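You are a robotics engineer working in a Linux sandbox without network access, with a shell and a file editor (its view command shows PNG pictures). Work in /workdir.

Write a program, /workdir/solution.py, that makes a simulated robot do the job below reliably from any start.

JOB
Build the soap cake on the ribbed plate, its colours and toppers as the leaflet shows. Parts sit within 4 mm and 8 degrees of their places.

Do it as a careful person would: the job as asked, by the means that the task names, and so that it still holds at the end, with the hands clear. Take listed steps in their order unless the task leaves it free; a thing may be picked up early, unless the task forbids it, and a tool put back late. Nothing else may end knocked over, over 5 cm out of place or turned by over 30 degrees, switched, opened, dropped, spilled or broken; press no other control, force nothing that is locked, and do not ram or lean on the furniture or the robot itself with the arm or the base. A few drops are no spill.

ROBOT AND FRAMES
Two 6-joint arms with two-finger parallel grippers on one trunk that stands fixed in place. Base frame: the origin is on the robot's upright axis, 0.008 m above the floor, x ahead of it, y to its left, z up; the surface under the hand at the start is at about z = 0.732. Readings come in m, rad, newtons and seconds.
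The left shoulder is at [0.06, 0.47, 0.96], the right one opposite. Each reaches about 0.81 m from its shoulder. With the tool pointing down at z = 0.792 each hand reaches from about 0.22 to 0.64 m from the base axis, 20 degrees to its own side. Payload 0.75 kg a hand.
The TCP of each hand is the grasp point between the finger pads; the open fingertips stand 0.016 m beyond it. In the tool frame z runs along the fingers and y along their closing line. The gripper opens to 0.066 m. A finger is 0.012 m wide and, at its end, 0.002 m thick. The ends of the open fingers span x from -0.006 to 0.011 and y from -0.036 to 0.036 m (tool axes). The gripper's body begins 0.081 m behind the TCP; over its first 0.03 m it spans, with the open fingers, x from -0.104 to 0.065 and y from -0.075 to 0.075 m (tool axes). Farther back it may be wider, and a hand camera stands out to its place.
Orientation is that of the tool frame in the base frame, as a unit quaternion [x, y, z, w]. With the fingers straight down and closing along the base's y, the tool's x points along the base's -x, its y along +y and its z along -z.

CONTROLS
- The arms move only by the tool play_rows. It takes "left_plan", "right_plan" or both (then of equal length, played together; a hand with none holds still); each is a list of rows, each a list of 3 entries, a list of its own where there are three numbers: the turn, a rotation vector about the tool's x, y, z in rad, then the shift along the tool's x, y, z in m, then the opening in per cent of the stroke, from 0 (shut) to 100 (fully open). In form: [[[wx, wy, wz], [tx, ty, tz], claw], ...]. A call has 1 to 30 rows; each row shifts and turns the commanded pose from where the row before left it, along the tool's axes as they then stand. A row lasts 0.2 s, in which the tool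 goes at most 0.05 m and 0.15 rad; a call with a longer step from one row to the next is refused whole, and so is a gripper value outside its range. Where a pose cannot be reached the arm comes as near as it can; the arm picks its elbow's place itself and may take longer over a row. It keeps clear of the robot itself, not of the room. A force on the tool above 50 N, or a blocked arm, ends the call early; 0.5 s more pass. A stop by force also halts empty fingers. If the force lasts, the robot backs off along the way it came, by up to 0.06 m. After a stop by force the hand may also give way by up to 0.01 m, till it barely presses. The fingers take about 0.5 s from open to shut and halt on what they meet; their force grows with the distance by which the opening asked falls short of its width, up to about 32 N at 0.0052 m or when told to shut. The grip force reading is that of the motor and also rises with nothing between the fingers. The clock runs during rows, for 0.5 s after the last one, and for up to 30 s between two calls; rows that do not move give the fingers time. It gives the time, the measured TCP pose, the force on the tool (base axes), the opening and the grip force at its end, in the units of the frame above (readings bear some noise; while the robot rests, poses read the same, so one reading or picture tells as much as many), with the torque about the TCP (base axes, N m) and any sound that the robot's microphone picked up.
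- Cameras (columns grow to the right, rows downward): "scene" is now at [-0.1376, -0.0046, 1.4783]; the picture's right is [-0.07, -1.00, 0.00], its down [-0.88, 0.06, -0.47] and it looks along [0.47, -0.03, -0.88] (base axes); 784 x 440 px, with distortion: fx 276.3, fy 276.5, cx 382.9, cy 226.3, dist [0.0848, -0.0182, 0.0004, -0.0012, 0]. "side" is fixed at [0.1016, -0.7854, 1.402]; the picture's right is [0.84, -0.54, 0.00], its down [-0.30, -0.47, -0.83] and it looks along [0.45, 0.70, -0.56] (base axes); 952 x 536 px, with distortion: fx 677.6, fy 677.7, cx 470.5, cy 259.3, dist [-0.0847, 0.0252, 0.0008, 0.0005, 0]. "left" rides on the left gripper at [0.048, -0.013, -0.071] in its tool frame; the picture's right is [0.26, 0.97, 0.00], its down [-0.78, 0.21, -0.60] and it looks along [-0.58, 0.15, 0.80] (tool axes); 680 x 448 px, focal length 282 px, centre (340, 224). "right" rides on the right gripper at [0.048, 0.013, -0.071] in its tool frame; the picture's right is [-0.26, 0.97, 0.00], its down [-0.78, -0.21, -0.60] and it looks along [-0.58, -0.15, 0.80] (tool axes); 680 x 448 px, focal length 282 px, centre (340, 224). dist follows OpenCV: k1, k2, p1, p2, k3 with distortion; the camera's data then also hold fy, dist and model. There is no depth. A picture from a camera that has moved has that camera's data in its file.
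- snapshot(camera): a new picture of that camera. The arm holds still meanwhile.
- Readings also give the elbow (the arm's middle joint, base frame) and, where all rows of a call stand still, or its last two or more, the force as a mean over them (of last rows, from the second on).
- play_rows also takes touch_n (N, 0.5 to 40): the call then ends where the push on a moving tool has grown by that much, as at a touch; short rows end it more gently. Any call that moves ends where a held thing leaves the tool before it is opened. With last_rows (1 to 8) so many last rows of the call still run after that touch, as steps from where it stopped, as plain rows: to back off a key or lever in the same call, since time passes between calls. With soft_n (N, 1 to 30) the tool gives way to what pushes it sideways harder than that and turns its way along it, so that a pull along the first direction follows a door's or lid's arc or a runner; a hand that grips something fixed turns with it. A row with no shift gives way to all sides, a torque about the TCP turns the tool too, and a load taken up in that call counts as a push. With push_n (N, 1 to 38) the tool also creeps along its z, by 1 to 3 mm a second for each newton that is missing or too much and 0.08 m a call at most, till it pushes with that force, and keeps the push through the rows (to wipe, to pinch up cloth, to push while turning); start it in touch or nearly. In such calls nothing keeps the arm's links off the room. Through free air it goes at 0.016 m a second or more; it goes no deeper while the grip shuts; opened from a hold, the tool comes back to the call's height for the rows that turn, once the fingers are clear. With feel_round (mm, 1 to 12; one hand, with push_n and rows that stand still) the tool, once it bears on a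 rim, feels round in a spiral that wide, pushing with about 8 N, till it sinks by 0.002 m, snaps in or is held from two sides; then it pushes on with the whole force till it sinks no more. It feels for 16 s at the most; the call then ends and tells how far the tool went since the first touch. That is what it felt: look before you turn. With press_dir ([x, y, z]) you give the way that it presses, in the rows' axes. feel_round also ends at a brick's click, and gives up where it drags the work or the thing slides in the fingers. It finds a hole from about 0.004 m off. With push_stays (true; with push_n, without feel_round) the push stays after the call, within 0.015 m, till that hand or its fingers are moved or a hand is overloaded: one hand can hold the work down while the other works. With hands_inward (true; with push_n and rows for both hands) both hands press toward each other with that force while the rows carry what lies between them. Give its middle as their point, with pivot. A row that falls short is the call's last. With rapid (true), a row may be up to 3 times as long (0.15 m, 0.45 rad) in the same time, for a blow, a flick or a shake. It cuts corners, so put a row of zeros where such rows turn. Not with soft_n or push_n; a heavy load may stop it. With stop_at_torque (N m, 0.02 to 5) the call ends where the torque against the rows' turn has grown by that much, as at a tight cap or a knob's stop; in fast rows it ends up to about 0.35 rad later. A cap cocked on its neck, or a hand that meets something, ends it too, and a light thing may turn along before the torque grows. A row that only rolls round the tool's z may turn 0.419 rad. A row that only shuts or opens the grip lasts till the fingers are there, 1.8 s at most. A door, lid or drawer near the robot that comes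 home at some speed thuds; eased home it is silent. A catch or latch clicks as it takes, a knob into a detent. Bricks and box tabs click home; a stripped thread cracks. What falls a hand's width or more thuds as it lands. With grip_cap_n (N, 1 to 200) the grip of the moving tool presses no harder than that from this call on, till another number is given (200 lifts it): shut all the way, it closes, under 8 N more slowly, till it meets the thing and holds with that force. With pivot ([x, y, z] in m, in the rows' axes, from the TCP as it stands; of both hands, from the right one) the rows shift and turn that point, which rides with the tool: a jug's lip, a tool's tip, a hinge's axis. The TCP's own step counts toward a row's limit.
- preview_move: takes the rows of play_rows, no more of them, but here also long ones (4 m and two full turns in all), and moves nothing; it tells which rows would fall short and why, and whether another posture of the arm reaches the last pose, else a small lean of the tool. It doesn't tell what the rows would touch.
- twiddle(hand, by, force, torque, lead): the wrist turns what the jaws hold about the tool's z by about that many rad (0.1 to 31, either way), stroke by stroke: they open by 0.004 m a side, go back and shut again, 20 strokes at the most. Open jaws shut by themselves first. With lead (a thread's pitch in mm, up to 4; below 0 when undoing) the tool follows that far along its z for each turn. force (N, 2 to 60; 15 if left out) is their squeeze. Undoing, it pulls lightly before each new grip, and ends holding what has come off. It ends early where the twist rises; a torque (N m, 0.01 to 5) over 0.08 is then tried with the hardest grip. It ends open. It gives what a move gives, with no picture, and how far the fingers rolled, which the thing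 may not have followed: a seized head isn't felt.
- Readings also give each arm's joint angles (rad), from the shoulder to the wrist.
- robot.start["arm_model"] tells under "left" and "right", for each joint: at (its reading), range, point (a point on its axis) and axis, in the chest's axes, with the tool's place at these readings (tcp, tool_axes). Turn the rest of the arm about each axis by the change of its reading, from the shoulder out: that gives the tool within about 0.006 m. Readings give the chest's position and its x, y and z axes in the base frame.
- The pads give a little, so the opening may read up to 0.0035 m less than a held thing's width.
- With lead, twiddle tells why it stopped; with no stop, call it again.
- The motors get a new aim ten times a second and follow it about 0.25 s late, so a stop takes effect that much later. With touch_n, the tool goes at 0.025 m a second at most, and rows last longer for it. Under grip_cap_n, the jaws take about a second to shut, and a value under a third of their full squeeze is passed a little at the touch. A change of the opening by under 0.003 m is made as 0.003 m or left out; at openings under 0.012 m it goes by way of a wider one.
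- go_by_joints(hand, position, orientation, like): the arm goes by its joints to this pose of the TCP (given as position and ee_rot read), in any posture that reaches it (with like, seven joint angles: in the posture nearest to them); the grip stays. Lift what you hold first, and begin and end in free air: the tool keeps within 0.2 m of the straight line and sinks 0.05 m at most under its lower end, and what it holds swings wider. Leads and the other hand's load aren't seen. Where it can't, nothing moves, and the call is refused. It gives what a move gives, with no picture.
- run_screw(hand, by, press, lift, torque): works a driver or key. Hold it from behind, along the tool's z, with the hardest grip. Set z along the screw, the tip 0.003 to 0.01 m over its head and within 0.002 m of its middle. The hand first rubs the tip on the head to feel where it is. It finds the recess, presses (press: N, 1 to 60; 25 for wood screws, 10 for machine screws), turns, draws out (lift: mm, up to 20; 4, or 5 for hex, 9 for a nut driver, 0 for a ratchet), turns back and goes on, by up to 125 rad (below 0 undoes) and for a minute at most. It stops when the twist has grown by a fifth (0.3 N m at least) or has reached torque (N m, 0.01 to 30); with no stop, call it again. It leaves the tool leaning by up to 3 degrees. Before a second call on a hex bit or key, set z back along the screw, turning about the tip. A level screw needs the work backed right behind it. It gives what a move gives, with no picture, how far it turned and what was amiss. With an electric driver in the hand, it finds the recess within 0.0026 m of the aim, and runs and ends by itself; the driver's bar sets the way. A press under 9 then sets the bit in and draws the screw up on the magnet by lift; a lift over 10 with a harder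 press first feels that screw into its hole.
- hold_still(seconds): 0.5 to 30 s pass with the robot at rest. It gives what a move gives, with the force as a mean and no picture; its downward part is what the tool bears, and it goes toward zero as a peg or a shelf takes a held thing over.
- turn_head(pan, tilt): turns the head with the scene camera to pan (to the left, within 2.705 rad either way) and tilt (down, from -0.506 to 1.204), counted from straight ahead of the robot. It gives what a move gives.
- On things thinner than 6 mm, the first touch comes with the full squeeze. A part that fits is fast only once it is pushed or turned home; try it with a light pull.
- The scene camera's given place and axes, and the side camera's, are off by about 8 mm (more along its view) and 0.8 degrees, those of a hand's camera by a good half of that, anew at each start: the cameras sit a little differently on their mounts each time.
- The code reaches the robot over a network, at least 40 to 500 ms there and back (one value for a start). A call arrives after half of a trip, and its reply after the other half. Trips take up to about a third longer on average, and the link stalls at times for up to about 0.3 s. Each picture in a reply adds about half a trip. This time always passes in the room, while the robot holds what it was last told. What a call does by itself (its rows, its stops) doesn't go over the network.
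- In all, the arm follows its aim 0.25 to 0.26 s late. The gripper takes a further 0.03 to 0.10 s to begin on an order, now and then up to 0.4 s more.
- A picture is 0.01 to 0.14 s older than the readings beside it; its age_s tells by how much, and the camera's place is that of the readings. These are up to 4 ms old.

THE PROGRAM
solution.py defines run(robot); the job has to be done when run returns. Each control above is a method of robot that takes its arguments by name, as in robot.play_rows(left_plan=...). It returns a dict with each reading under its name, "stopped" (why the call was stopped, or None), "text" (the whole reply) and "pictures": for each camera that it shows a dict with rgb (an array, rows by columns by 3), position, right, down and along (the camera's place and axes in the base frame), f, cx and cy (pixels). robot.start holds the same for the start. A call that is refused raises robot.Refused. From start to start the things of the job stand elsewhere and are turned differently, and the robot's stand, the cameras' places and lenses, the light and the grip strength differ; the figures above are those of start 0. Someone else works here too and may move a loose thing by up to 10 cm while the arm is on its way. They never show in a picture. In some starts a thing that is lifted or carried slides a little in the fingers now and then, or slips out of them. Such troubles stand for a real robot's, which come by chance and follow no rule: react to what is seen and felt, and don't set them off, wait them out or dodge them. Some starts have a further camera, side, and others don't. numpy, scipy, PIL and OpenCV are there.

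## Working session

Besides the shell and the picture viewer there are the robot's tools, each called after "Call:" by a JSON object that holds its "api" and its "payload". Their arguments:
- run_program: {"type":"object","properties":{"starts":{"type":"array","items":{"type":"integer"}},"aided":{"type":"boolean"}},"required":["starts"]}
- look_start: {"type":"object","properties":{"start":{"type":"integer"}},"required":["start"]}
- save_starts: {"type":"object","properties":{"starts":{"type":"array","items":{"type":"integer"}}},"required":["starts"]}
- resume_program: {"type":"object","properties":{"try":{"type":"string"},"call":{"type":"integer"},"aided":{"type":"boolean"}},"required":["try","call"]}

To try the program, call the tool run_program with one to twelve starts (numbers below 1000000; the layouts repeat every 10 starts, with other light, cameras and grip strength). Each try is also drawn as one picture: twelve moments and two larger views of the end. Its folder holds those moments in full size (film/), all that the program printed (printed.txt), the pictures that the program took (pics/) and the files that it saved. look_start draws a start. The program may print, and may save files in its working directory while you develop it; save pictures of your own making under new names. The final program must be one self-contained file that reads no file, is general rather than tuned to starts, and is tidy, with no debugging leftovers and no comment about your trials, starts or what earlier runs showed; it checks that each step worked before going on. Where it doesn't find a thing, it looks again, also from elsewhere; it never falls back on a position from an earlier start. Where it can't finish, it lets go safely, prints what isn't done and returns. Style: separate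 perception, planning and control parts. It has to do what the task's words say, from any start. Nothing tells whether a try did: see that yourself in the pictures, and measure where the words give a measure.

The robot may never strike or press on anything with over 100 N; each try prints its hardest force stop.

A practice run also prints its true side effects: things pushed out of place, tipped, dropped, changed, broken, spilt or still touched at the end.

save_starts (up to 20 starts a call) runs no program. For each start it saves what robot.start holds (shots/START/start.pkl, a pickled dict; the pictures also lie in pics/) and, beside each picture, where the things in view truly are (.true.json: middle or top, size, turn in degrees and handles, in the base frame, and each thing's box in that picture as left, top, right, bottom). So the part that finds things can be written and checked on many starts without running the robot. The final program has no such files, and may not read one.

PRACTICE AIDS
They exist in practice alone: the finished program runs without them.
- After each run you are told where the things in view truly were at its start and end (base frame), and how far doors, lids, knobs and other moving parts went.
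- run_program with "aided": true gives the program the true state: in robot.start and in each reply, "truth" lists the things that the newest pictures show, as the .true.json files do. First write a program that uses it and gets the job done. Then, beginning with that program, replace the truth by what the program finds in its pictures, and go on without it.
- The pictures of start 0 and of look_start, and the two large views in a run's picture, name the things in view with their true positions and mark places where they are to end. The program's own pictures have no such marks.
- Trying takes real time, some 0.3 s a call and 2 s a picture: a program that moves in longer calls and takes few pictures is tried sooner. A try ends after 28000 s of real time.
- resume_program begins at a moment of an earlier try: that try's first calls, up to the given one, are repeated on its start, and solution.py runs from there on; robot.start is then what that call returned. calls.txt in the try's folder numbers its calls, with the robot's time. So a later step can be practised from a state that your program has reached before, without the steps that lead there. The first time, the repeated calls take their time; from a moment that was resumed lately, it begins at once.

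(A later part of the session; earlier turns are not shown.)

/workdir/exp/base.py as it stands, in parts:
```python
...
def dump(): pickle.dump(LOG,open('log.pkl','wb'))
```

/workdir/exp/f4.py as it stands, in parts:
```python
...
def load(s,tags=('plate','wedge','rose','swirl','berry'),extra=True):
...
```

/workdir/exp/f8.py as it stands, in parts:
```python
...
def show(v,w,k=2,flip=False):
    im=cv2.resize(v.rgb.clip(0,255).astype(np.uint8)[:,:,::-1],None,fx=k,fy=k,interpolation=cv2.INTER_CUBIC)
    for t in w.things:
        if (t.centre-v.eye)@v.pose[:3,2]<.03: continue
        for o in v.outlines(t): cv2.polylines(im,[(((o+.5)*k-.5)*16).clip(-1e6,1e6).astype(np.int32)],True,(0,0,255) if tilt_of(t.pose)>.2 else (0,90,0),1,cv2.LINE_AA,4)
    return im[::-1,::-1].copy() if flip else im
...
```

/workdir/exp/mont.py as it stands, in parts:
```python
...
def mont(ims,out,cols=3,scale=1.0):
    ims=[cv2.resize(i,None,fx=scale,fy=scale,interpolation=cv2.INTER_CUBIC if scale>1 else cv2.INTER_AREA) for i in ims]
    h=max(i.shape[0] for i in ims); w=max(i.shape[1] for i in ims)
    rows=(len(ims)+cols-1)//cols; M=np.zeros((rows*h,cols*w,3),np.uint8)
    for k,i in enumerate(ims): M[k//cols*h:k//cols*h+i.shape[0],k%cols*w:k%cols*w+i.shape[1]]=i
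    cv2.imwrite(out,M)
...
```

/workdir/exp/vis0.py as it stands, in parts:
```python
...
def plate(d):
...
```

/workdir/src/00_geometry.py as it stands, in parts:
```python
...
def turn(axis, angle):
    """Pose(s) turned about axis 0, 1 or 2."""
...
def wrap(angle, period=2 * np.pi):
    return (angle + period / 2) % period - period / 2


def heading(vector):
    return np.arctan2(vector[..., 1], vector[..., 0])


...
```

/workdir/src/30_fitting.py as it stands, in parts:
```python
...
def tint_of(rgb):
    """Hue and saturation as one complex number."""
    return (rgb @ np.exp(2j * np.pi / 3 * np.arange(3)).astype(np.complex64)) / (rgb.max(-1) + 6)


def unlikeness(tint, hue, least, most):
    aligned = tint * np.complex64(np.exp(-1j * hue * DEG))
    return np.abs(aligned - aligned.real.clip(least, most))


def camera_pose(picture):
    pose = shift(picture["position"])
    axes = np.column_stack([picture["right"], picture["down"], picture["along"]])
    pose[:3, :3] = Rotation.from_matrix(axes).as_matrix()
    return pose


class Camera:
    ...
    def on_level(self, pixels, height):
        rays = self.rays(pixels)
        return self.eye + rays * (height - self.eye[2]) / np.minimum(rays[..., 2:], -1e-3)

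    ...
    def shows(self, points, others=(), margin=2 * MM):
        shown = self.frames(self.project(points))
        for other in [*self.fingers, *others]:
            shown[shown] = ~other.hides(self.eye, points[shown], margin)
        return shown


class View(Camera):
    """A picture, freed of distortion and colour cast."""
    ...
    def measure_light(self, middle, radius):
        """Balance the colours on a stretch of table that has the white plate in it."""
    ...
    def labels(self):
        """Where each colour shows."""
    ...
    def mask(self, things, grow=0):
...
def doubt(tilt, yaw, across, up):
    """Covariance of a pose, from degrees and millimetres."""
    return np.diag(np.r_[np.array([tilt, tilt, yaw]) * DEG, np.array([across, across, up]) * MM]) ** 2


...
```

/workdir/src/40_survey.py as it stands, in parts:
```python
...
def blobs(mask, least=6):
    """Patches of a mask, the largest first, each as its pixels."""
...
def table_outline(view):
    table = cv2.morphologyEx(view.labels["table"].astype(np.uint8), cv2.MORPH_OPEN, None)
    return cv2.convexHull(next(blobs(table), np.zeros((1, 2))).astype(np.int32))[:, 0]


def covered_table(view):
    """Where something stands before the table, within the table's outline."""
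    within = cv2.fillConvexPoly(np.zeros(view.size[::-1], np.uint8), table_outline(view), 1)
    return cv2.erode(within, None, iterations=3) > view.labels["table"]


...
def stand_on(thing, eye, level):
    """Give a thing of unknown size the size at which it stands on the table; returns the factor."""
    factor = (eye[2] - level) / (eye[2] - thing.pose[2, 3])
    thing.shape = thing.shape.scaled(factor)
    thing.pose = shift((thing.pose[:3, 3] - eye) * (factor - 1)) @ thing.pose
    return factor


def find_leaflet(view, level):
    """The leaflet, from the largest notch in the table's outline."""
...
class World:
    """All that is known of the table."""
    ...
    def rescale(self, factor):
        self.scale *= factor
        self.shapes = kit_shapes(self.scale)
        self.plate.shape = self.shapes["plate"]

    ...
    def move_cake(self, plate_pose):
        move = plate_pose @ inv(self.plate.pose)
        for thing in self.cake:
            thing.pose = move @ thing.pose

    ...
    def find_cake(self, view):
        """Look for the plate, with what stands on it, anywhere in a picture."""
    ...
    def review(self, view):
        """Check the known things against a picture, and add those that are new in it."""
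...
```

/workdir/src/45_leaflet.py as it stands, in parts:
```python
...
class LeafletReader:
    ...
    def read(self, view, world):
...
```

```bash
cd /workdir && cat build.sh exp/lib.py exp/base.py exp/f8.py exp/f4.py exp/f2.py; ls runs exp
```

```text
#!/bin/sh
# usage: ./build.sh [extra.py ...]   extras are appended (development only)
cd /workdir && cat src/*.py "$@" | python3 -c "import sys;sys.stdout.write(sys.stdin.read().rstrip()+'\n')" > solution.py && python3 -m py_compile solution.py && wc -l solution.py
import os; os.environ['OMP_NUM_THREADS']='1'; os.environ['OPENBLAS_NUM_THREADS']='1'
import glob,sys,pickle,time
for _f in sorted(glob.glob('/workdir/src/*.py')): exec(compile(open(_f).read(),_f,'exec'))
sys.path.insert(0,'/workdir/exp'); from mont import mont
np.set_printoptions(linewidth=200,suppress=True,precision=3)
cv2.setNumThreads(1)
def draw(view,things,others=(),k=2,crop=None,flip=True):
    im=cv2.resize(view.rgb.clip(0,255).astype(np.uint8)[:,:,::-1],None,fx=k,fy=k,interpolation=cv2.INTER_CUBIC)
    for t in things:
        pts,pull,miss,noise,sg=match_edges(view,t,others,1.5)
        for p,m,n in zip(view.project(pts),miss,noise):
            cv2.circle(im,tuple(int(x) for x in ((p+.5)*k-.5)*16),10+2*k,(0,160,0) if abs(m)<.5+2*n else (0,0,255),-1,cv2.LINE_AA,4)
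    if crop is not None:
        c=view.project(things[0].centre); im=cv2.getRectSubPix(im,(int(crop*k),int(crop*k)),tuple(float(x) for x in np.clip(c,0,view.size-1)*k))
    return im[::-1,::-1].copy() if flip else im
import numpy as np, time, pickle
from scipy.spatial.transform import Rotation as Rot
def rx(a):
    c,s=np.cos(a),np.sin(a); return np.array([[1,0,0],[0,c,-s],[0,s,c]])
def ry(a):
    c,s=np.cos(a),np.sin(a); return np.array([[c,0,s],[0,1,0],[-s,0,c]])
def rz(a):
    c,s=np.cos(a),np.sin(a); return np.array([[c,-s,0],[s,c,0],[0,0,1]])
DOWN=np.diag([-1.,1,-1])
FL=ry(np.pi/2)
UP=np.array([0.0597,0,0.3]); FORE=0.3; HAND=0.1998
def tool(psi,alpha,roll=0): return rz(psi)@ry(-alpha)@DOWN@rz(roll)
class Kin:
    def __init__(s,side):
        s.sh=np.array([0.06,0.47 if side=='left' else -0.47,0.96]); s.sg=np.array([-1,1,1,-1,1,-1.]) if side=='left' else np.ones(6)
    def fk(s,q):
        q=q*s.sg
        R=rz(q[0])@ry(q[1]); p=s.sh+R@UP
        R=R@ry(q[2]-np.pi/2); p=p+R[:,0]*FORE
        R=R@rx(q[3])@ry(q[4])@rx(q[5]); p=p+R[:,0]*HAND
        return p,R@FL
    def ik(s,p,R):
        w=p-R[:,2]*HAND-s.sh
        q0=np.arctan2(w[1],w[0]); r=np.hypot(w[0],w[1]); D=np.linalg.norm(w); U=np.linalg.norm(UP)
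        if D>U+FORE-0.002: raise ValueError('reach %s'%D)
        a=np.arccos((U*U+D*D-FORE**2)/(2*U*D)); b=np.arccos((FORE**2+D*D-U*U)/(2*FORE*D))
        t=np.arctan2(r,w[2]); q1=t-a-np.arctan2(UP[0],UP[2]); q2=t+b-q1
        M=(rz(q0)@ry(q1+q2-np.pi/2)).T@R@FL.T
        q4=np.arccos(np.clip(M[0,0],-1,1)); q3=np.arctan2(M[1,0],-M[2,0]); q5=np.arctan2(M[0,1],M[0,2])
        return np.array([q0,q1,q2,q3,q4,q5])*s.sg
LOG=[]
class Arm:
    def __init__(s,robot,side):
        s.r=robot; s.side=side; s.k=Kin(side); s.claw=100
        s.c=np.array(robot.start[side+'_joint angles'])[[0,1,3,4,5,6]]
        s.joints(s.c)
    def note(s,r,tag):
        s.q=np.array(r[s.side+'_joint angles'])[[0,1,3,4,5,6]]; s.p=np.array(r[s.side+'_position']); s.last=r
        if r['stopped']: print('STOP',r['stopped'])
        LOG.append(dict(tag=tag,side=s.side,c=s.c.copy(),q=s.q,p=s.p,quat=r[s.side+'_ee_rot'],f=r[s.side+'_force'],t=r[s.side+'_torque'],w=r[s.side+'_grip_width'],clock=r['clock'],chest=r['chest position']))
    def joints(s,c):
        p,R=s.k.fk(c); s.c=c.copy()
        s.note(s.r.go_by_joints(hand=s.side,position=p.tolist(),orientation=Rot.from_matrix(R).as_quat().tolist(),like=np.insert(c,2,0).tolist()),'joints')
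    def play(s,cs,tag='',**kw):
        for i in range(0,len(cs),30):
            rows=[]; p,R=s.k.fk(s.c)
            for c in cs[i:i+30]:
                p2,R2=s.k.fk(c); rows.append([Rot.from_matrix(R.T@R2).as_rotvec().tolist(),(R.T@(p2-p)).tolist(),s.claw]); p,R=p2,R2; s.c=c.copy()
            s.note(s.r.play_rows(**{s.side+'_plan':rows},**kw),tag)
    def to(s,c,tag='',n=None):
        if n is None: n=max(1,int(np.ceil(np.abs(c-s.c)@np.array([1.3,1.3,1,1,1,1])/0.1)))
        s.play([s.c+(c-s.c)*(i+1)/n for i in range(n)],tag)
    def line(s,p,R,tag='',**kw):
        p=np.array(p,float); p0,R0=s.k.fk(s.c); w=Rot.from_matrix(R0.T@R).as_rotvec()
        n=max(1,int(np.ceil(max(np.linalg.norm(p-p0)/0.03,np.linalg.norm(w)/0.12))))
        s.play([s.k.ik(p0+(p-p0)*(i+1)/n,R0@Rot.from_rotvec(w*(i+1)/n).as_matrix()) for i in range(n)],tag,**kw)
    def grip(s,v,**kw):
        s.claw=v; s.play([s.c],'grip',**kw)
    def snap(s,tag=''):
        r=s.r.snapshot(camera=s.side); LOG.append(dict(tag='pic '+tag,side=s.side,pic=r['pictures'][s.side],q=s.q,p=s.p,w=s.last[s.side+'_grip_width'],truth=r.get('truth')))
def dump(): pickle.dump(LOG,open('log.pkl','wb'))
exec(open('/workdir/exp/lib.py').read())
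def show(v,w,k=2,flip=False):
    im=cv2.resize(v.rgb.clip(0,255).astype(np.uint8)[:,:,::-1],None,fx=k,fy=k,interpolation=cv2.INTER_CUBIC)
    for t in w.things:
        if (t.centre-v.eye)@v.pose[:3,2]<.03: continue
        for o in v.outlines(t): cv2.polylines(im,[(((o+.5)*k-.5)*16).clip(-1e6,1e6).astype(np.int32)],True,(0,0,255) if tilt_of(t.pose)>.2 else (0,90,0),1,cv2.LINE_AA,4)
    return im[::-1,::-1].copy() if flip else im
if __name__=='__main__':
  from collections import Counter
  ims=[]
  for s in(0,3,7):
    sc=[l for l in pickle.load(open(f'runs/007_start{s}/log.pkl','rb')) if l['tag']=='scene'][0]; T=sc['truth']; t0=time.time()
    v=View(sc['scene'],camera_pose(sc['scene'])); v.measure_light(WORK_MIDDLE,.22); w=World()
    print(w.find_cake(v)); w.rescale(stand_on(w.plate,v.eye,w.level)); w.leaflet=find_leaflet(v,w.level); w.review(v)
    print(s,w.scale,w.plate.pose[:3,3],heading(w.plate.pose[:,0])/DEG,T[0],Counter(t.shape.name for t in w.loose),time.time()-t0, tilt_of(w.leaflet.pose)/DEG)
    for t in T[1:]:
        o=min(w.loose,key=lambda o:length(o.centre-t['centre']))
        if 'wedge' in t['name']: print(((o.centre-t['centre'])*1e3).round(),round(wrap(heading(o.pose[:,0])/DEG-t['yaw'],360)),end='; ')
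    ims.append(show(v,w)[120:720,260:1320])
  mont(ims,'view/a.png',2,.9)
exec(open('/workdir/exp/f2.py').read().split("if __name__")[0])
CAL=pickle.load(open('exp/cal.pkl','rb'))
def load(s,tags=('plate','wedge','rose','swirl','berry'),extra=True):
    L=pickle.load(open(f'runs/007_start{s}/log.pkl','rb')); C=CAL[s]; K=kit_shapes(C['scale']); V=[]
    sc=[l for l in L if l['tag']=='scene'][0]; plate=Thing(K['plate'],'white',C['P'])
    if s==0 and extra: L+=pickle.load(open('runs/005_start0/log.pkl','rb'))
    for l in L:
        if l['tag'][4:] not in tags+('part','leaf'): continue
        m=ArmModel(l['side'],st); m.errors=C['errors'][m.side].copy(); m.errors[25]=-.001*(m.side=='left'); l.setdefault('w',.066); q,v=mkview(m,l,C['light'][m.side]); v.tag=l['tag'][4:]
        if v.tag=='plate':
            p=Thing(K['plate'],'white',C['P']); fit([v],[p],[],doubt(.15,.15,.7,.7),4); d=C['P']@inv(p.pose); v.pose=d@v.pose; v.fingers[0].pose=d@v.fingers[0].pose
        V.append(v)
    sv=View(sc['scene'],camera_pose(sc['scene'])); sv.measure_light(C['P'][:3,3],.2)
    return V,K,plate,sc['truth'],sv
def dims(make,x,sets,prior,steps=(5,3,2,2),sig=2):
    x=np.array(x,float); x0=x.copy()
    for reach in steps:
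        H=np.eye(len(x))/sig**2; g=(x0-x)/sig**2; R=[]; sh={}
        for vs,t,others,scale in sets:
            if scale not in sh: sh[scale]=[make(x+d,scale) for d in np.vstack([0*x,np.eye(len(x))*.01])]
            t.shape=sh[scale][0]; t.pose[:3,:3]=t.pose[:3,:3]; f=fit(vs,[t],others,prior,reach+2); A=[];b=[]
            for v in vs:
                pts,pull,miss,noise,_=match_edges(v,t,others,reach); J=[]
                for s2 in sh[scale][1:]:
                    t.shape=s2; p2=match_edges(v,t,others,1)[0]
                    if len(p2)==len(pts) and len(pts): J.append(((p2-pts)*pull).sum(1)/.01)
                t.shape=sh[scale][0]
                if len(J)<len(x) or np.abs(J).max()>30: continue
                k=np.isfinite(miss); w=(1/noise/(1+(miss/(.4*reach+2*noise))**2))[k]
                A.append(np.hstack([np.cross(pts-t.centre,pull),pull,np.array(J).T])[k]*w[:,None]); b.append(miss[k]*w); R+=list(abs(miss[k]))
            if not A: continue
            A=np.vstack(A); b=np.concatenate(b); N=A.T@A; N[:6,:6]+=inv(prior); c=A.T@b; E=N[6:,:6]@inv(N[:6,:6]); H+=N[6:,6:]-E@N[:6,6:]; g+=c[6:]-E@c[:6]
        x+=np.linalg.solve(H,g); print(x.round(2),round(np.median(R),3),len(R))
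    print('  +-',np.sqrt(np.diag(inv(H))).round(2)); return x
def near(V,t,d): return [v for v in V if length(t.centre-v.eye)<d and v.shows(t.corners).mean()>.6]
if __name__=='__main__':
  ims=[]
  for s in(0,3,7):
    V,K,plate,T,sv=load(s); z=plate.pose[2,3]; W=[]
    for t in T:
        if 'wedge' in t['name']:
            best=None
            for off in (0,90,180,270):
                w=Thing(K['wedge'],t['name'].split()[0],shift(np.r_[t['centre'][:2]+plate.pose[:2,3]-T[0]['centre'][:2],z])@turn(2,(t['yaw']+off)*DEG)); vs=near(V,w,.27)
                if len(vs)<3: break
                f=fit(vs,[w],[],doubt(.1,5,5,.1),8)
                if best is None or f.support>best[0]: best=f.support,off,w,vs
            if best: print(t['name'],best[:2],len(best[3])); W.append(best[2:])
    W=[(w,vs) for w,vs in W]
    x=dims(lambda x,sc:wedge_shape(*(x*sc*MM)),list(WEDGE.values()),[(vs,w,[a for a,_ in W],CAL[s]['scale']) for w,vs in W],doubt(.1,5,5,.1))
    for w,vs in W[:5]: ims.append(draw(min(vs,key=lambda v:length(v.eye-w.centre)),[w],k=2,crop=190))
  mont(ims,'view/a.png',5,1)
exec(open('/workdir/exp/lib.py').read())
st=pickle.load(open('shots/0/start.pkl','rb'))
def mkview(m,l,light=None):
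    q=m.sharpen(l['q']*m.signs,camera_pose(l['pic'])@inv(m.mount),3e-4,1e-4)
    return q,View(l['pic'],m.camera(q),light,fingers=Thing(fingers_shape(l['w']),'white',m.tool(q)))
if __name__=='__main__':
  ims=[]; CAL={}
  for s in (0,3,7):
    L=pickle.load(open(f'runs/007_start{s}/log.pkl','rb')); T=[l for l in L if l['tag']=='scene'][0]['truth'][0]
    K=kit_shapes(1.0); P0=shift(np.r_[T['centre'][:2],T['foot_top_z'][0]])@turn(2,T['yaw']*DEG); plate=Thing(K['plate'],'white',P0)
    M={side:ArmModel(side,st) for side in('left','right')}; S=[]; t0=time.time(); light={}
    for l in L:
        if l['tag']!='pic plate': continue
        m=M[l['side']]; q,v=mkview(m,l); v.measure_light(P0[:3,3],.2); S.append(sight_plate(m,q,v,plate)); light.setdefault(m.side,[]).append(v.light)
    print(s,sum(x is None for x in S),time.time()-t0); S=[x for x in S if x]; t0=time.time(); light={k:np.median(v,0) for k,v in light.items()}
    P,sc,mis=calibrate(list(M.values()),S,P0); print(P[:3,3],P0[:3,3],sc,T['size'][0]/.196,mis.round(1),time.time()-t0)
    F=[]
    for l in L:
        if l['tag']!='pic finger': continue
        m=M[l['side']]; q,v=mkview(m,l,light[m.side]); f=sight_fingers(m,q,v)
        if f: F.append(f); print(m.side,l['w'],untwist(inv(m.tool(q))@f.thing.pose)*np.r_[[57.3]*3,[1000]*3])
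        if f and s==0 and m.side=='left': ims.append(draw(v,[f.thing],k=2)[100:700,200:1200])
    for m in M.values(): print((m.errors/ERROR_SPREAD).round(1))
    CAL[s]=dict(P=P,scale=sc,errors={k:m.errors for k,m in M.items()},light=light)
  pickle.dump(CAL,open('exp/cal.pkl','wb'))
  mont(ims[:4],'view/a.png',2,1)
exp:
a2.py
a3.py
a4.py
a5.py
a6.py
a7.py
a8.py
base.py
cal.pkl
e1.py
e2.py
e3.py
e4.py
e5.py
f1.py
f2.py
f3.py
f4.py
f5.py
f6.py
f7.py
f8.py
g1.py
lib.py
m1.py
m2.py
mont.py
views.pkl
vis0.py

runs:
003_start6
004_start0
005_start0
006_start0
007_start0
007_start3
007_start7
008_start0
009_start1
009_start2
009_start4
009_start5
009_start6
009_start8
009_start9
```

```bash
cd /workdir && cat exp/e5.py; python3 - <<'E'
import pickle
d=pickle.load(open('runs/009_start1/scene.pkl','rb')); print(d.keys()); 
for t in d['truth']: print(t)
E
cat > exp/h1.py <<'E'
exec(open('/workdir/exp/f8.py').read().split("if __name__")[0])
def scene(s):
    if s in (0,3,7):
        f=f'exp/scene{s}.pkl'
        if not os.path.exists(f): pickle.dump([l for l in pickle.load(open(f'runs/007_start{s}/log.pkl','rb')) if l['tag']=='scene'][0],open(f,'wb'))
    else: f=f'runs/009_start{s}/scene.pkl'
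    return pickle.load(open(f,'rb'))
def survey(s):
    sc=scene(s); v=View(sc['scene'],camera_pose(sc['scene'])); v.measure_light(WORK_MIDDLE,.22); w=World()
    ok=w.find_cake(v); w.rescale(stand_on(w.plate,v.eye,w.level)); w.leaflet=find_leaflet(v,w.level); w.table=v.on_level(table_outline(v),w.level); w.review(v)
    return w,v,sc['truth'],ok
if __name__=='__main__':
  ims=[]
  for s in range(10):
    t0=time.time(); w,v,T,ok=survey(s)
    print(s,ok,round(w.scale,3),round(T[0]['size'][0]/.196,3),w.plate.pose[:3,3],T[0]['centre'],dict(Counter(t.shape.name for t in w.loose)),round(time.time()-t0,1),w.leaflet is not None)
    ims.append(show(v,w)[120:720,160:1420])
  mont(ims[:6],'view/a.png',2,.75); mont(ims[6:],'view/b.png',2,.75)
E
python3 exp/h1.py
```

```text
def run(robot):
    R=Arm(robot,'right'); L=Arm(robot,'left')
    for a,s in((L,1),(R,-1)): a.to(a.k.ik(np.array([0.25,0.62*s,1.0]),tool(0,0)))
    robot.turn_head(pan=0,tilt=0.85); r=robot.snapshot(camera='scene')
    pickle.dump(dict(scene=r['pictures']['scene'],truth=r['truth']),open('scene.pkl','wb'))
dict_keys(['scene', 'truth'])
{'name': 'ribbed cake plate', 'centre': [0.518, -0.013, 0.749], 'size': [0.19, 0.19, 0.015], 'yaw': 100.0, 'tilt': 0, 'foot_top_z': [0.742, 0.756]}
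{'name': 'pink soap wedge', 'centre': [0.348, -0.273, 0.764], 'size': [0.05, 0.055, 0.044], 'yaw': 91.0, 'tilt': 0, 'foot_top_z': [0.742, 0.785]}
{'name': 'soap swirl', 'centre': [0.698, 0.183, 0.76], 'size': [0.023, 0.023, 0.035], 'yaw': 147.0, 'tilt': 0, 'foot_top_z': [0.742, 0.777]}
{'name': 'purple soap wedge', 'centre': [0.353, 0.258, 0.764], 'size': [0.05, 0.055, 0.044], 'yaw': 137.0, 'tilt': 0, 'foot_top_z': [0.742, 0.785]}
{'name': 'soap berry', 'centre': [0.541, 0.229, 0.758], 'size': [0.023, 0.023, 0.032], 'yaw': 2.0, 'tilt': 0, 'foot_top_z': [0.742, 0.774]}
{'name': 'yellow soap wedge', 'centre': [0.578, -0.185, 0.764], 'size': [0.05, 0.055, 0.044], 'yaw': 128.0, 'tilt': 0, 'foot_top_z': [0.742, 0.785]}
{'name': 'soap swirl', 'centre': [0.64, -0.489, 0.76], 'size': [0.023, 0.023, 0.035], 'yaw': 73.0, 'tilt': 0, 'foot_top_z': [0.742, 0.777]}
{'name': 'green soap wedge', 'centre': [0.548, 0.149, 0.764], 'size': [0.05, 0.055, 0.044], 'yaw': -21.0, 'tilt': 0, 'foot_top_z': [0.742, 0.785]}
{'name': 'soap berry', 'centre': [0.5, 0.455, 0.758], 'size': [0.023, 0.023, 0.032], 'yaw': -105.0, 'tilt': 0, 'foot_top_z': [0.742, 0.774]}
{'name': 'pink soap wedge', 'centre': [0.446, 0.182, 0.764], 'size': [0.05, 0.055, 0.044], 'yaw': -97.0, 'tilt': 0, 'foot_top_z': [0.742, 0.785]}
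{'name': 'soap swirl', 'centre': [0.444, -0.274, 0.76], 'size': [0.023, 0.023, 0.035], 'yaw': -48.0, 'tilt': 0, 'foot_top_z': [0.742, 0.777]}
{'name': 'purple soap wedge', 'centre': [0.321, -0.159, 0.764], 'size': [0.05, 0.055, 0.044], 'yaw': 140.0, 'tilt': 0, 'foot_top_z': [0.742, 0.785]}
{'name': 'soap berry', 'centre': [0.757, -0.337, 0.758], 'size': [0.023, 0.023, 0.032], 'yaw': 171.0, 'tilt': 0, 'foot_top_z': [0.742, 0.774]}
{'name': 'yellow soap wedge', 'centre': [0.331, 0.107, 0.764], 'size': [0.05, 0.055, 0.044], 'yaw': 99.0, 'tilt': 0, 'foot_top_z': [0.742, 0.785]}
{'name': 'soap swirl', 'centre': [0.611, 0.269, 0.76], 'size': [0.023, 0.023, 0.035], 'yaw': -87.0, 'tilt': 0, 'foot_top_z': [0.742, 0.777]}
{'name': 'green soap wedge', 'centre': [0.615, -0.295, 0.764], 'size': [0.05, 0.055, 0.044], 'yaw': -19.0, 'tilt': 0, 'foot_top_z': [0.742, 0.785]}
0 True 0.935 0.954 [ 0.488 -0.062  0.735] [0.512, -0.065, 0.739] {'wedge': 7, 'rose': 2, 'rack of 5': 1, 'rack of 4': 1, 'core': 1, 'berry': 2, 'swirl': 4} 2.1 True
1 False 1.0 0.969 [ 0.48  -0.     0.735] [0.518, -0.013, 0.749] {'wedge': 8, 'rose': 1, 'rack of 5': 1, 'rack of 4': 1, 'core': 1, 'swirl': 4} 2.2 True
2 True 1.021 1.0 [ 0.525 -0.028  0.735] [0.512, -0.019, 0.753] {'wedge': 8, 'rose': 1, 'rack of 5': 1, 'rack of 4': 1, 'core': 1, 'berry': 4, 'swirl': 4} 2.2 True
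3 True 1.021 1.005 [ 0.516 -0.1    0.735] [0.49, -0.091, 0.749] {'wedge': 8, 'rose': 1, 'rack of 5': 1, 'rack of 4': 1, 'core': 1, 'berry': 4, 'swirl': 4} 2.3 True
4 True 1.014 1.026 [ 0.514 -0.111  0.735] [0.503, -0.104, 0.742] {'wedge': 8, 'rose': 1, 'rack of 5': 1, 'rack of 4': 1, 'core': 1, 'berry': 4, 'swirl': 4} 2.1 True
5 True 1.021 1.041 [ 0.501 -0.047  0.735] [0.498, -0.034, 0.746] {'wedge': 8, 'rose': 1, 'rack of 5': 1, 'rack of 4': 1, 'core': 1, 'berry': 4, 'swirl': 4} 2.4 True
6 True 1.056 1.066 [0.556 0.184 0.735] [0.53, 0.179, 0.751] {'wedge': 8, 'rose': 1, 'core': 1, 'berry': 3, 'swirl': 4} 2.0 True
7 True 1.063 1.077 [0.446 0.023 0.735] [0.438, 0.024, 0.74] {'wedge': 8, 'rose': 1, 'rack of 5': 1, 'rack of 4': 1, 'core': 1, 'berry': 4, 'swirl': 4} 2.1 True
8 False 1.0 0.923 [0.48  0.    0.735] [0.517, 0.042, 0.749] {'wedge': 8, 'rose': 1, 'rack of 5': 1, 'rack of 4': 1, 'core': 1, 'berry': 2, 'swirl': 5} 2.3 True
9 True 1.013 1.01 [ 0.502 -0.009  0.735] [0.489, -0.014, 0.754] {'wedge': 8, 'rose': 1, 'rack of 5': 1, 'rack of 4': 1, 'core': 1, 'berry': 4, 'swirl': 4} 2.1 True
```

View /workdir/view/a.png

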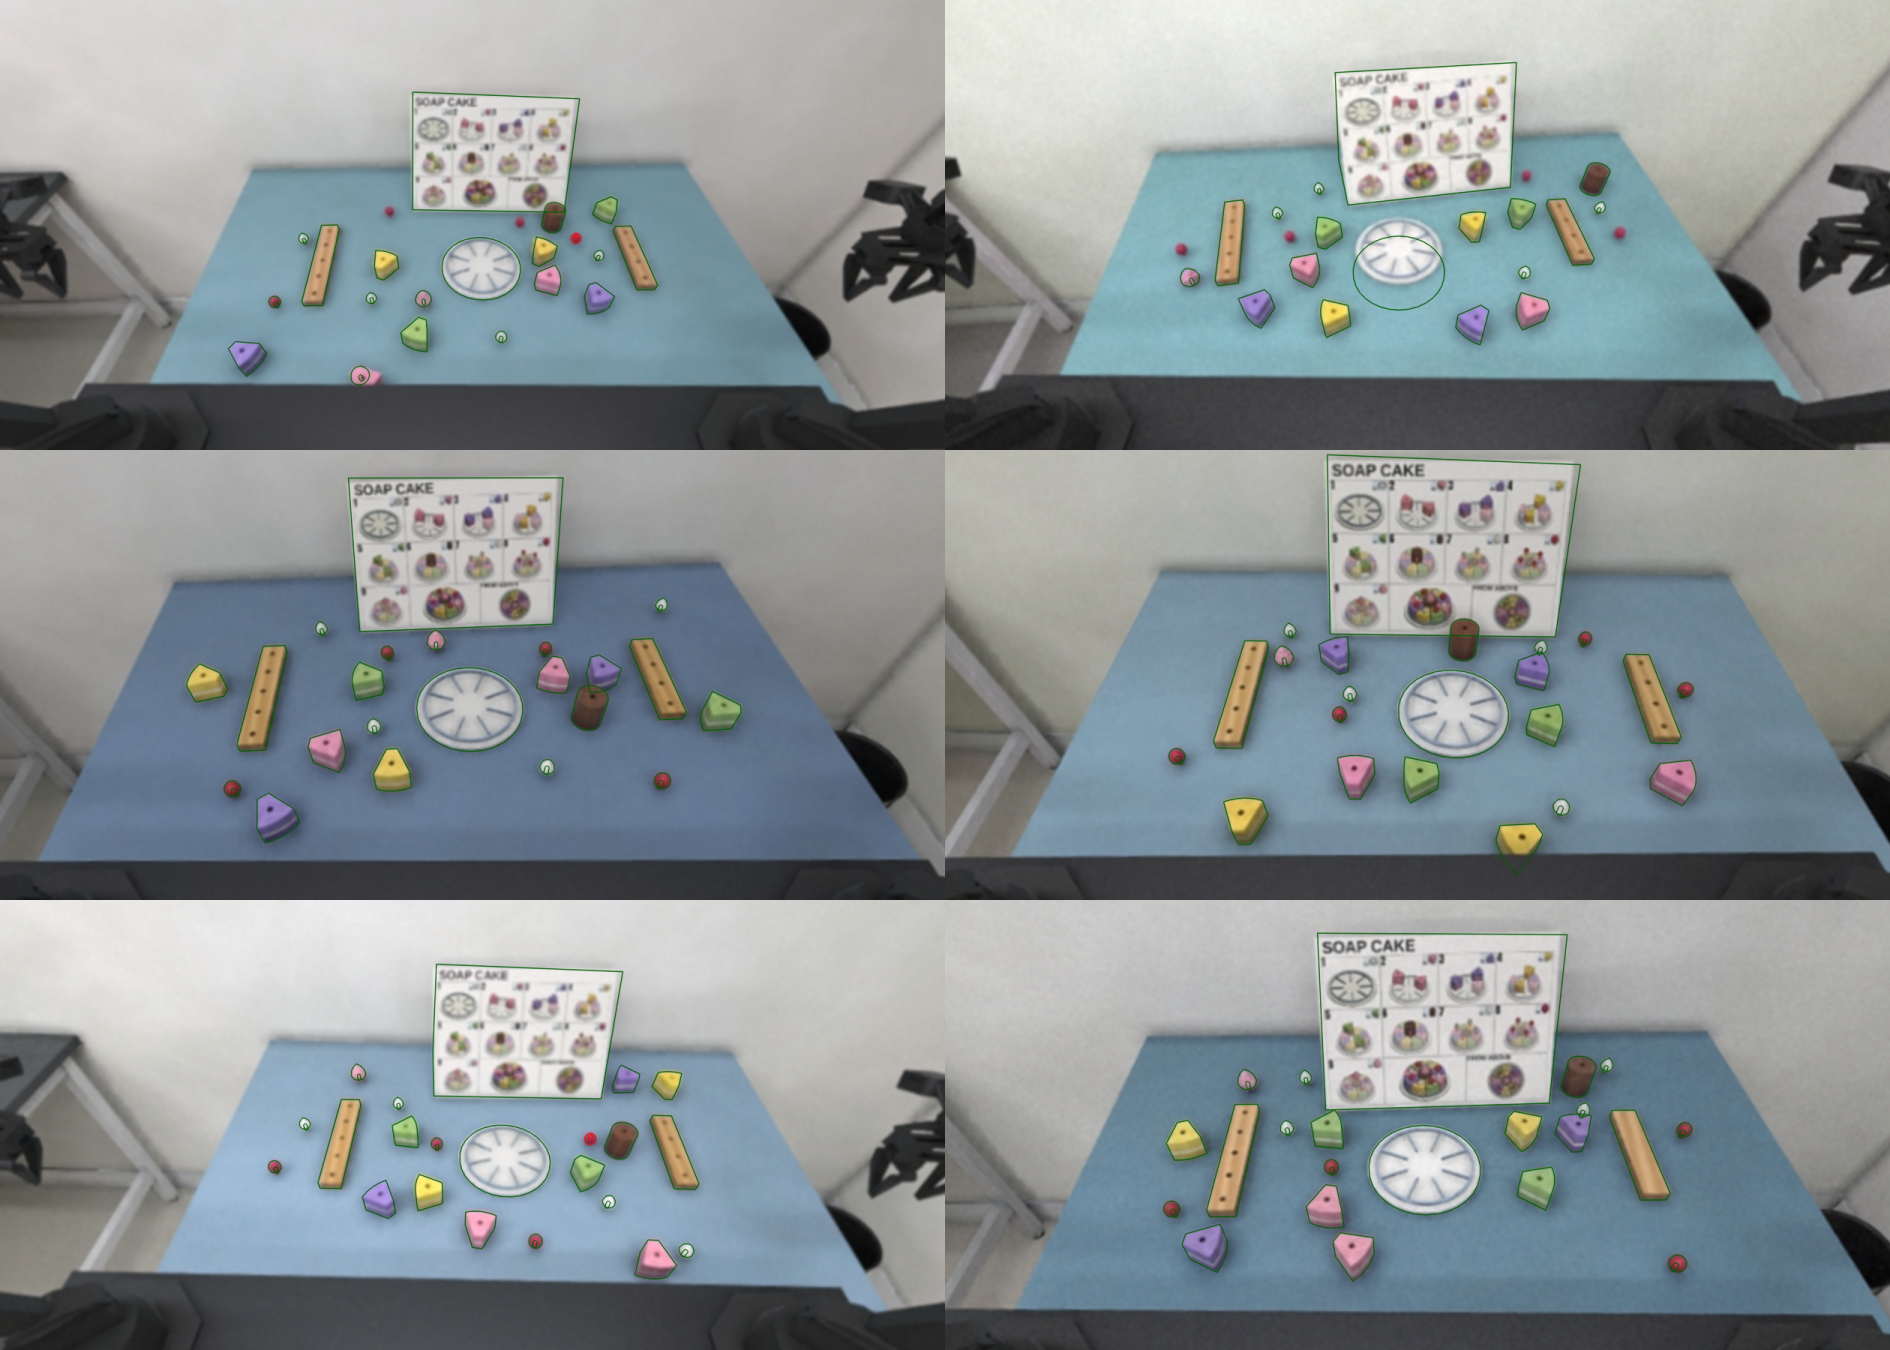

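View /workdir/view/b.png

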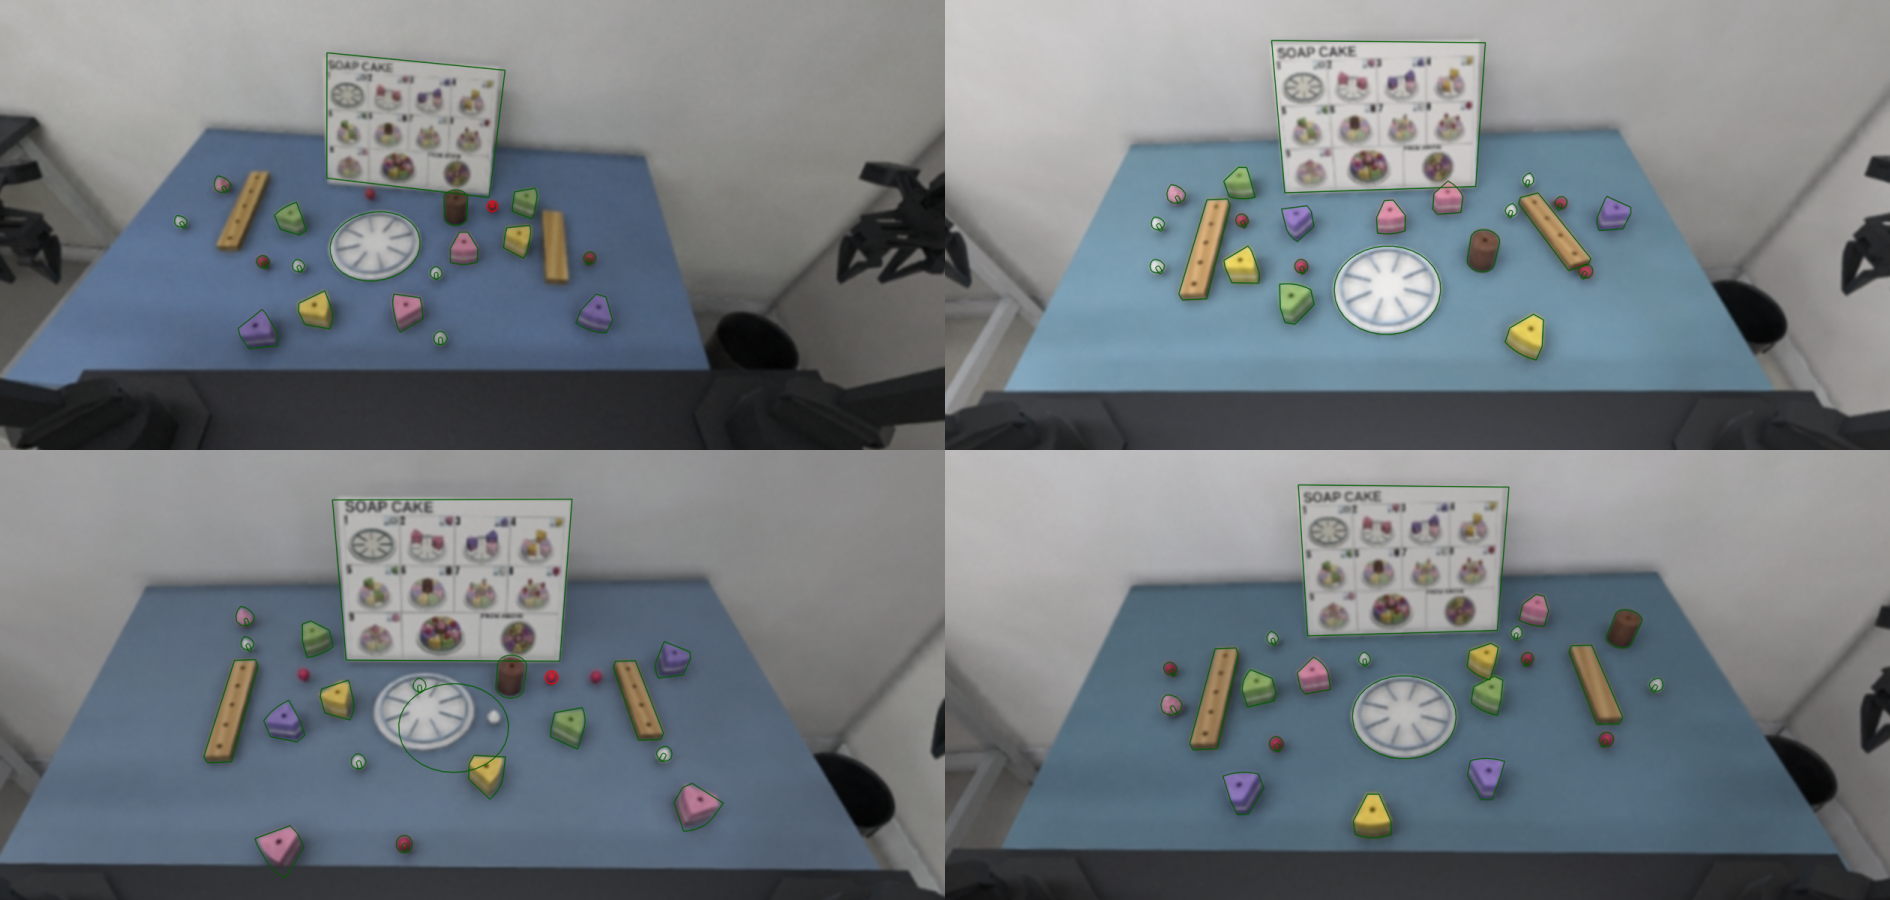

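```bash
cd /workdir && cat > exp/h2.py <<'E'
exec(open('/workdir/exp/h1.py').read().split("\nif __name__")[0])
for s in (1,8,0,6):
    sc=scene(s); v=View(sc['scene'],camera_pose(sc['scene'])); v.measure_light(WORK_MIDDLE,.22); w=World()
    of=w.follow_cake
    def f(*a,**k):
        p=w.plate.pose; r=of(*a,**k); print('  ',p[:3,3],round(r.support,2),r.count,w.plate.pose[:3,3]); return r
    w.follow_cake=f
    print(s,v.f,w.find_cake(v),v.light)
w,v,T,ok=survey(6)
for t in T: 
    if 'rack' in t['name']: print(t)
import json
for s in range(40):
    for fn in glob.glob(f'shots/{s}/pics/*.true.json'):
        d=json.load(open(fn)); d=d if isinstance(d,list) else d.get('things',d)
        r=[(t['name'],t['size'],t['tilt']) for t in d if 'soap' not in t['name']]
        if len(r)>1: print(s,r); break
E
python3 exp/h2.py | cut -c1-250 | head -60; ls shots
```

```text
   [ 0.538 -0.     0.735] 0.5 215 [ 0.538 -0.     0.735]
   [ 0.538 -0.     0.735] 0.5 215 [ 0.538 -0.     0.735]
   [ 0.538 -0.     0.735] 0.49 213 [ 0.538 -0.     0.735]
   [ 0.538 -0.     0.735] 0.48 210 [ 0.538 -0.     0.735]
1 299.1 False [[231.348 204.932 206.384]
 [133.    158.    167.   ]]
   [ 0.817 -0.06   0.735] 0.13 56 [ 0.817 -0.06   0.735]
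   [ 0.817 -0.06   0.735] 0.12 50 [ 0.817 -0.06   0.735]
   [ 0.817 -0.06   0.735] 0.13 53 [ 0.817 -0.06   0.735]
   [ 0.817 -0.06   0.735] 0.13 57 [ 0.817 -0.06   0.735]
8 359.2 False [[163.958 175.424 169.673]
 [ 88.    111.    125.   ]]
   [ 0.494 -0.056  0.735] 0.57 248 [ 0.53  -0.067  0.682]
   [ 0.494 -0.056  0.735] 0.56 243 [ 0.53  -0.067  0.682]
   [ 0.494 -0.056  0.735] 0.57 246 [ 0.53  -0.067  0.682]
   [ 0.494 -0.056  0.735] 0.57 246 [ 0.53  -0.067  0.682]
0 276.3 True [[198.123 202.904 198.054]
 [123.    159.    169.   ]]
   [0.555 0.186 0.735] 0.62 255 [0.521 0.175 0.775]
   [0.555 0.186 0.735] 0.63 261 [0.521 0.175 0.775]
   [0.555 0.186 0.735] 0.62 257 [0.521 0.175 0.775]
   [0.555 0.186 0.735] 0.62 258 [0.521 0.175 0.775]
6 289.9 True [[169.174 174.06  173.123]
 [ 79.    100.    126.   ]]
0
1
10
1000
11
12
13
14
15
16
17
18
19
2
20
2001
21
22
23
24
25
26
27
28
29
3
3002
4
4003
5
50004
6
60005
7
70006
8
800007
9
900008
999999
```

```bash
cd /workdir && cat > exp/h2.py <<'E'
exec(open('/workdir/exp/h1.py').read().split("\nif __name__")[0])
for s in range(10):
    sc=scene(s); v=View(sc['scene'],camera_pose(sc['scene'])); v.measure_light(WORK_MIDDLE,.22); w=World()
    w.find_cake(v); T=sc['truth'][0]
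    k=T['size'][0]/.196; w.rescale(k)
    print(s,round(heading(w.plate.pose[:,0])/DEG,1),wrap(T['yaw'],45),round(k,3),end=' racks: ')
    for px in blobs(v.labels['brown']&covered_table(v),250):
        p=v.on_level(px,T['foot_top_z'][0]+.019); r=cv2.minAreaRect((p[:,:2]*1e3).astype(np.float32)); print(np.sort(r[1]).round(),end=' ')
    print()
E
python3 exp/h2.py | cut -c1-250 | head -60
```

```text
0 1.0 1.0 0.954 racks: [ 46. 235.] [ 48. 190.] 
1 0.0 10.0 0.969 racks: [ 47. 250.] [ 50. 198.] 
2 3.2 3.0 1.0 racks: [ 51. 261.] [ 54. 209.] [ 52. 104.] 
3 -4.7 -5.0 1.005 racks: [ 51. 261.] [ 55. 214.] [ 56. 117.] 
4 -7.0 -6.0 1.026 racks: [ 51. 264.] [ 53. 208.] [ 49. 109.] 
5 -0.0 1.0 1.041 racks: [ 50. 261.] [ 54. 208.] [ 51. 123.] 
6 -5.0 -5.0 1.066 racks: 
7 5.3 5.0 1.077 racks: [ 55. 275.] [ 60. 222.] [ 54. 107.] 
8 0.0 2.0 0.923 racks: [ 47. 234.] [ 46. 183.] [43. 92.] 
9 5.3 6.0 1.01 racks: [ 50. 256.] [ 52. 206.] [ 51. 128.] 
```

```bash
cd /workdir && cat > exp/h2.py <<'E'
exec(open('/workdir/exp/h1.py').read().split("\nif __name__")[0])
for s in range(10):
    w,v,T,ok=survey(s); out=[]
    if s==6:
        for px in blobs(v.labels['yellow']&covered_table(v),500):
            t=tint_of(v.rgb[px[:,1],px[:,0]]); print('  ',np.percentile(np.angle(t)/DEG,[20,50,80]).round(),np.percentile(abs(t),[20,50,80]).round(2))
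    for kind in [('brown','rack of 5'),('brown','core'),('yellow','wedge'),('red','berry'),('pink','wedge'),('pink','rose')]:
        th=[t for t in w.loose if t.kind==kind]
        if not th: out.append('-'*24); continue
        m=cv2.erode(v.mask(th).astype(np.uint8),None,iterations=2)>0; t=tint_of(v.rgb[m])
        out.append('%s %s'%(np.percentile(np.angle(t)/DEG,[20,80]).round(),np.percentile(abs(t),[20,80]).round(2)))
    print(s,' | '.join(out))
E
python3 exp/h2.py | cut -c1-250 | head -60
```

```text
0 [28. 29.] [0.32 0.36] | [18. 20.] [0.33 0.37] | [47. 48.] [0.44 0.52] | [-14. -13.] [0.57 0.61] | [-30. -24.] [0.22 0.29] | [-24. -22.] [0.23 0.29]
1 [29. 31.] [0.34 0.38] | [11. 14.] [0.3  0.36] | [50. 51.] [0.44 0.56] | ------------------------ | [-22. -17.] [0.25 0.31] | [-34. -29.] [0.24 0.29]
2 [35. 36.] [0.38 0.43] | [16. 20.] [0.29 0.34] | [47. 49.] [0.38 0.49] | [-7. -6.] [0.58 0.62] | [-27. -21.] [0.22 0.28] | [-21. -18.] [0.24 0.26]
3 [35. 36.] [0.35 0.4 ] | [14. 17.] [0.34 0.38] | [46. 48.] [0.4  0.53] | [-11. -11.] [0.58 0.63] | [-26. -22.] [0.27 0.31] | [-22. -19.] [0.23 0.25]
4 [33. 34.] [0.36 0.41] | [15. 17.] [0.34 0.38] | [51. 53.] [0.4  0.55] | [-15. -14.] [0.56 0.59] | [-22. -17.] [0.25 0.29] | [-18. -16.] [0.24 0.26]
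5 [31. 32.] [0.32 0.36] | [14. 17.] [0.27 0.31] | [50. 52.] [0.37 0.47] | [-7. -6.] [0.53 0.58] | [-21. -16.] [0.22 0.25] | [-27. -23.] [0.21 0.22]
   [38. 39. 39.] [0.37 0.4  0.43]
   [38. 39. 40.] [0.4  0.41 0.44]
6 ------------------------ | [18. 22.] [0.28 0.33] | [48. 49.] [0.37 0.5 ] | [-7. -6.] [0.55 0.57] | [-25. -20.] [0.2  0.29] | [-15.  -9.] [0.22 0.27]
7 [34. 34.] [0.35 0.39] | [15. 17.] [0.29 0.34] | [51. 52.] [0.41 0.54] | [-14. -13.] [0.55 0.58] | [-23. -17.] [0.22 0.3 ] | [-21. -19.] [0.23 0.24]
8 [34. 35.] [0.34 0.38] | [ 8. 13.] [0.24 0.32] | [46. 48.] [0.33 0.49] | [-17. -15.] [0.55 0.59] | [-37. -25.] [0.18 0.28] | [-33. -30.] [0.22 0.25]
9 [33. 34.] [0.34 0.38] | [18. 20.] [0.34 0.37] | [48. 49.] [0.41 0.54] | [-16. -15.] [0.57 0.61] | [-25. -21.] [0.22 0.31] | [-23. -21.] [0.26 0.27]
```

```bash
cd /workdir && cat > exp/ed.py <<'E'
import glob
def sub(prefix,*pairs):
    f=glob.glob(f'/workdir/src/{prefix}*.py')[0]; s=open(f).read()
    for a,b in zip(pairs[::2],pairs[1::2]):
        assert s.count(a)==1,(s.count(a),a); s=s.replace(a,b)
    open(f,'w').write(s)
E
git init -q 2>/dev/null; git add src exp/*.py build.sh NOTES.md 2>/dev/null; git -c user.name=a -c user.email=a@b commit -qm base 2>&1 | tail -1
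python3 - <<'E'
import sys; sys.path.insert(0,'exp'); from ed import sub
sub('30','''    "brown": (23, 0.24, 0.42),
''','''    "brown": (18, 0.24, 0.42), "wood": (34, 0.32, 0.45),
''','''        nearest = np.argmin([unlikeness(tint, *look) for look in self.colours.values()], axis=0)
        level = self.rgb.max(2)
        table = np.median(np.r_[level[nearest == len(COLOURS)], 150])
''','''        unlike = np.array([unlikeness(tint, *look) for look in self.colours.values()])
        likely = unlike <= unlike.min(0) + 0.04 * (abs(tint) > 0.22)
        level = self.rgb.max(2)
        table = np.median(np.r_[level[likely[-1]], 150])
''','''        return {colour: (nearest == i) & clear for i, colour in enumerate(self.colours)}
''','''        return dict(zip(self.colours, likely & clear))
''','"""Where each colour shows."""','"""Where each colour shows; a pixel between two colours counts for both."""')
sub('40','''RACKS = ["rack of 4", "rack of 5"]
''','''RACKS = ["rack of 4", "rack of 5"]
KINDS = {"wood": RACKS, **PARTS}
''','PARTS[colour] + (RACKS if colour == "brown" else [])','KINDS[colour]',
'''        for colour in PARTS:
            explains = [thing for thing in self.things if colour in (thing.colour, "white")]
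            fresh = view.labels[colour] & ~view.mask(explains, grow=1)
''','''        explained = view.mask(self.things, grow=1) & view.labels["white"]
        for colour in KINDS:
            alike = [thing for thing in self.things if thing.colour == colour]
            explained |= view.mask(alike, grow=1) & view.labels[colour]
        for colour in KINDS:
            fresh = view.labels[colour] & ~explained
''','''                    fresh[view.mask([thing], grow=2)] = 0
''','''                    explained |= view.mask([thing], grow=2) & view.labels[colour]
                    fresh[explained] = 0
''','''        evidence[(evidence > 0) & ~covered_table(view)] = 0
''','''        evidence[(evidence > 0) & ~covered_table(view) | view.mask([self.leaflet])] = 0
''','''        turns = np.arange(0, 360 if self.built else 45, 11.25) * DEG
        for yaw in turns:
            self.move_cake(probe.pose @ turn(2, yaw))
            result = self.follow_cake(view, doubt(0.5, 8, 15, 25 if self.leaflet is None else 3), 7)
            tries.append((result.closeness * result.good, self.plate.pose))
''','''        for yaw in np.arange(0, 360 if self.built else 45, 11.25) * DEG:
            self.move_cake(probe.pose @ turn(2, yaw))
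            result = self.follow_cake(view, doubt(0.5, 8, 15, height_doubt), 7, enough=0)
            tries.append((result.closeness * (result.support > 0.35), self.plate.pose))
''','def find_cake(self, view):','def find_cake(self, view, height_doubt=3):',
'def follow_cake(self, view, prior, reach, held=()):','def follow_cake(self, view, prior, reach, held=(), enough=0.55):',
'''        if not result.good:
            self.move_cake(before)''','''        if result.support < enough:
            self.move_cake(before)''')
E
sed -i 's/ok=w.find_cake(v); w.rescale(stand_on(w.plate,v.eye,w.level)); w.leaflet=find_leaflet(v,w.level);/w.leaflet=find_leaflet(v,w.level); ok=w.find_cake(v,25); w.rescale(stand_on(w.plate,v.eye,w.level));/' exp/h1.py; python3 exp/h1.py
```

```text
bash: line 137: git: command not found
0 True 0.935 0.954 [ 0.488 -0.062  0.735] [0.512, -0.065, 0.739] {'rack of 5': 1, 'rack of 4': 1, 'wedge': 7, 'rose': 2, 'core': 1, 'berry': 2, 'swirl': 4} 2.2 True
1 True 0.969 0.969 [ 0.54  -0.     0.735] [0.518, -0.013, 0.749] {'rack of 5': 1, 'rack of 4': 1, 'wedge': 8, 'rose': 1, 'core': 1, 'berry': 2, 'swirl': 4} 2.1 True
2 True 1.021 1.0 [ 0.525 -0.028  0.735] [0.512, -0.019, 0.753] {'rack of 5': 1, 'rack of 4': 1, 'wedge': 8, 'rose': 1, 'core': 1, 'berry': 4, 'swirl': 4} 2.3 True
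3 True 1.021 1.005 [ 0.516 -0.1    0.735] [0.49, -0.091, 0.749] {'rack of 5': 1, 'rack of 4': 1, 'wedge': 8, 'rose': 1, 'core': 1, 'berry': 4, 'swirl': 4} 2.3 True
4 True 1.014 1.026 [ 0.514 -0.111  0.735] [0.503, -0.104, 0.742] {'rack of 5': 1, 'rack of 4': 1, 'wedge': 8, 'rose': 1, 'core': 1, 'berry': 4, 'swirl': 4} 2.2 True
5 True 1.021 1.041 [ 0.501 -0.047  0.735] [0.498, -0.034, 0.746] {'rack of 5': 1, 'rack of 4': 1, 'wedge': 8, 'rose': 1, 'core': 1, 'berry': 4, 'swirl': 4} 2.5 True
6 True 1.056 1.066 [0.556 0.184 0.735] [0.53, 0.179, 0.751] {'rack of 5': 1, 'rack of 4': 1, 'wedge': 8, 'rose': 1, 'core': 1, 'berry': 3, 'swirl': 4} 2.2 True
7 True 1.063 1.077 [0.446 0.023 0.735] [0.438, 0.024, 0.74] {'rack of 5': 1, 'rack of 4': 1, 'wedge': 8, 'rose': 1, 'core': 1, 'berry': 4, 'swirl': 4} 2.2 True
8 True 0.922 0.923 [0.515 0.054 0.735] [0.517, 0.042, 0.749] {'rack of 5': 1, 'rack of 4': 1, 'wedge': 8, 'rose': 1, 'core': 1, 'berry': 4, 'swirl': 5} 2.4 True
9 True 1.013 1.01 [ 0.502 -0.009  0.735] [0.489, -0.014, 0.754] {'rack of 5': 1, 'rack of 4': 1, 'wedge': 8, 'rose': 1, 'core': 1, 'berry': 4, 'swirl': 4} 2.3 True
```

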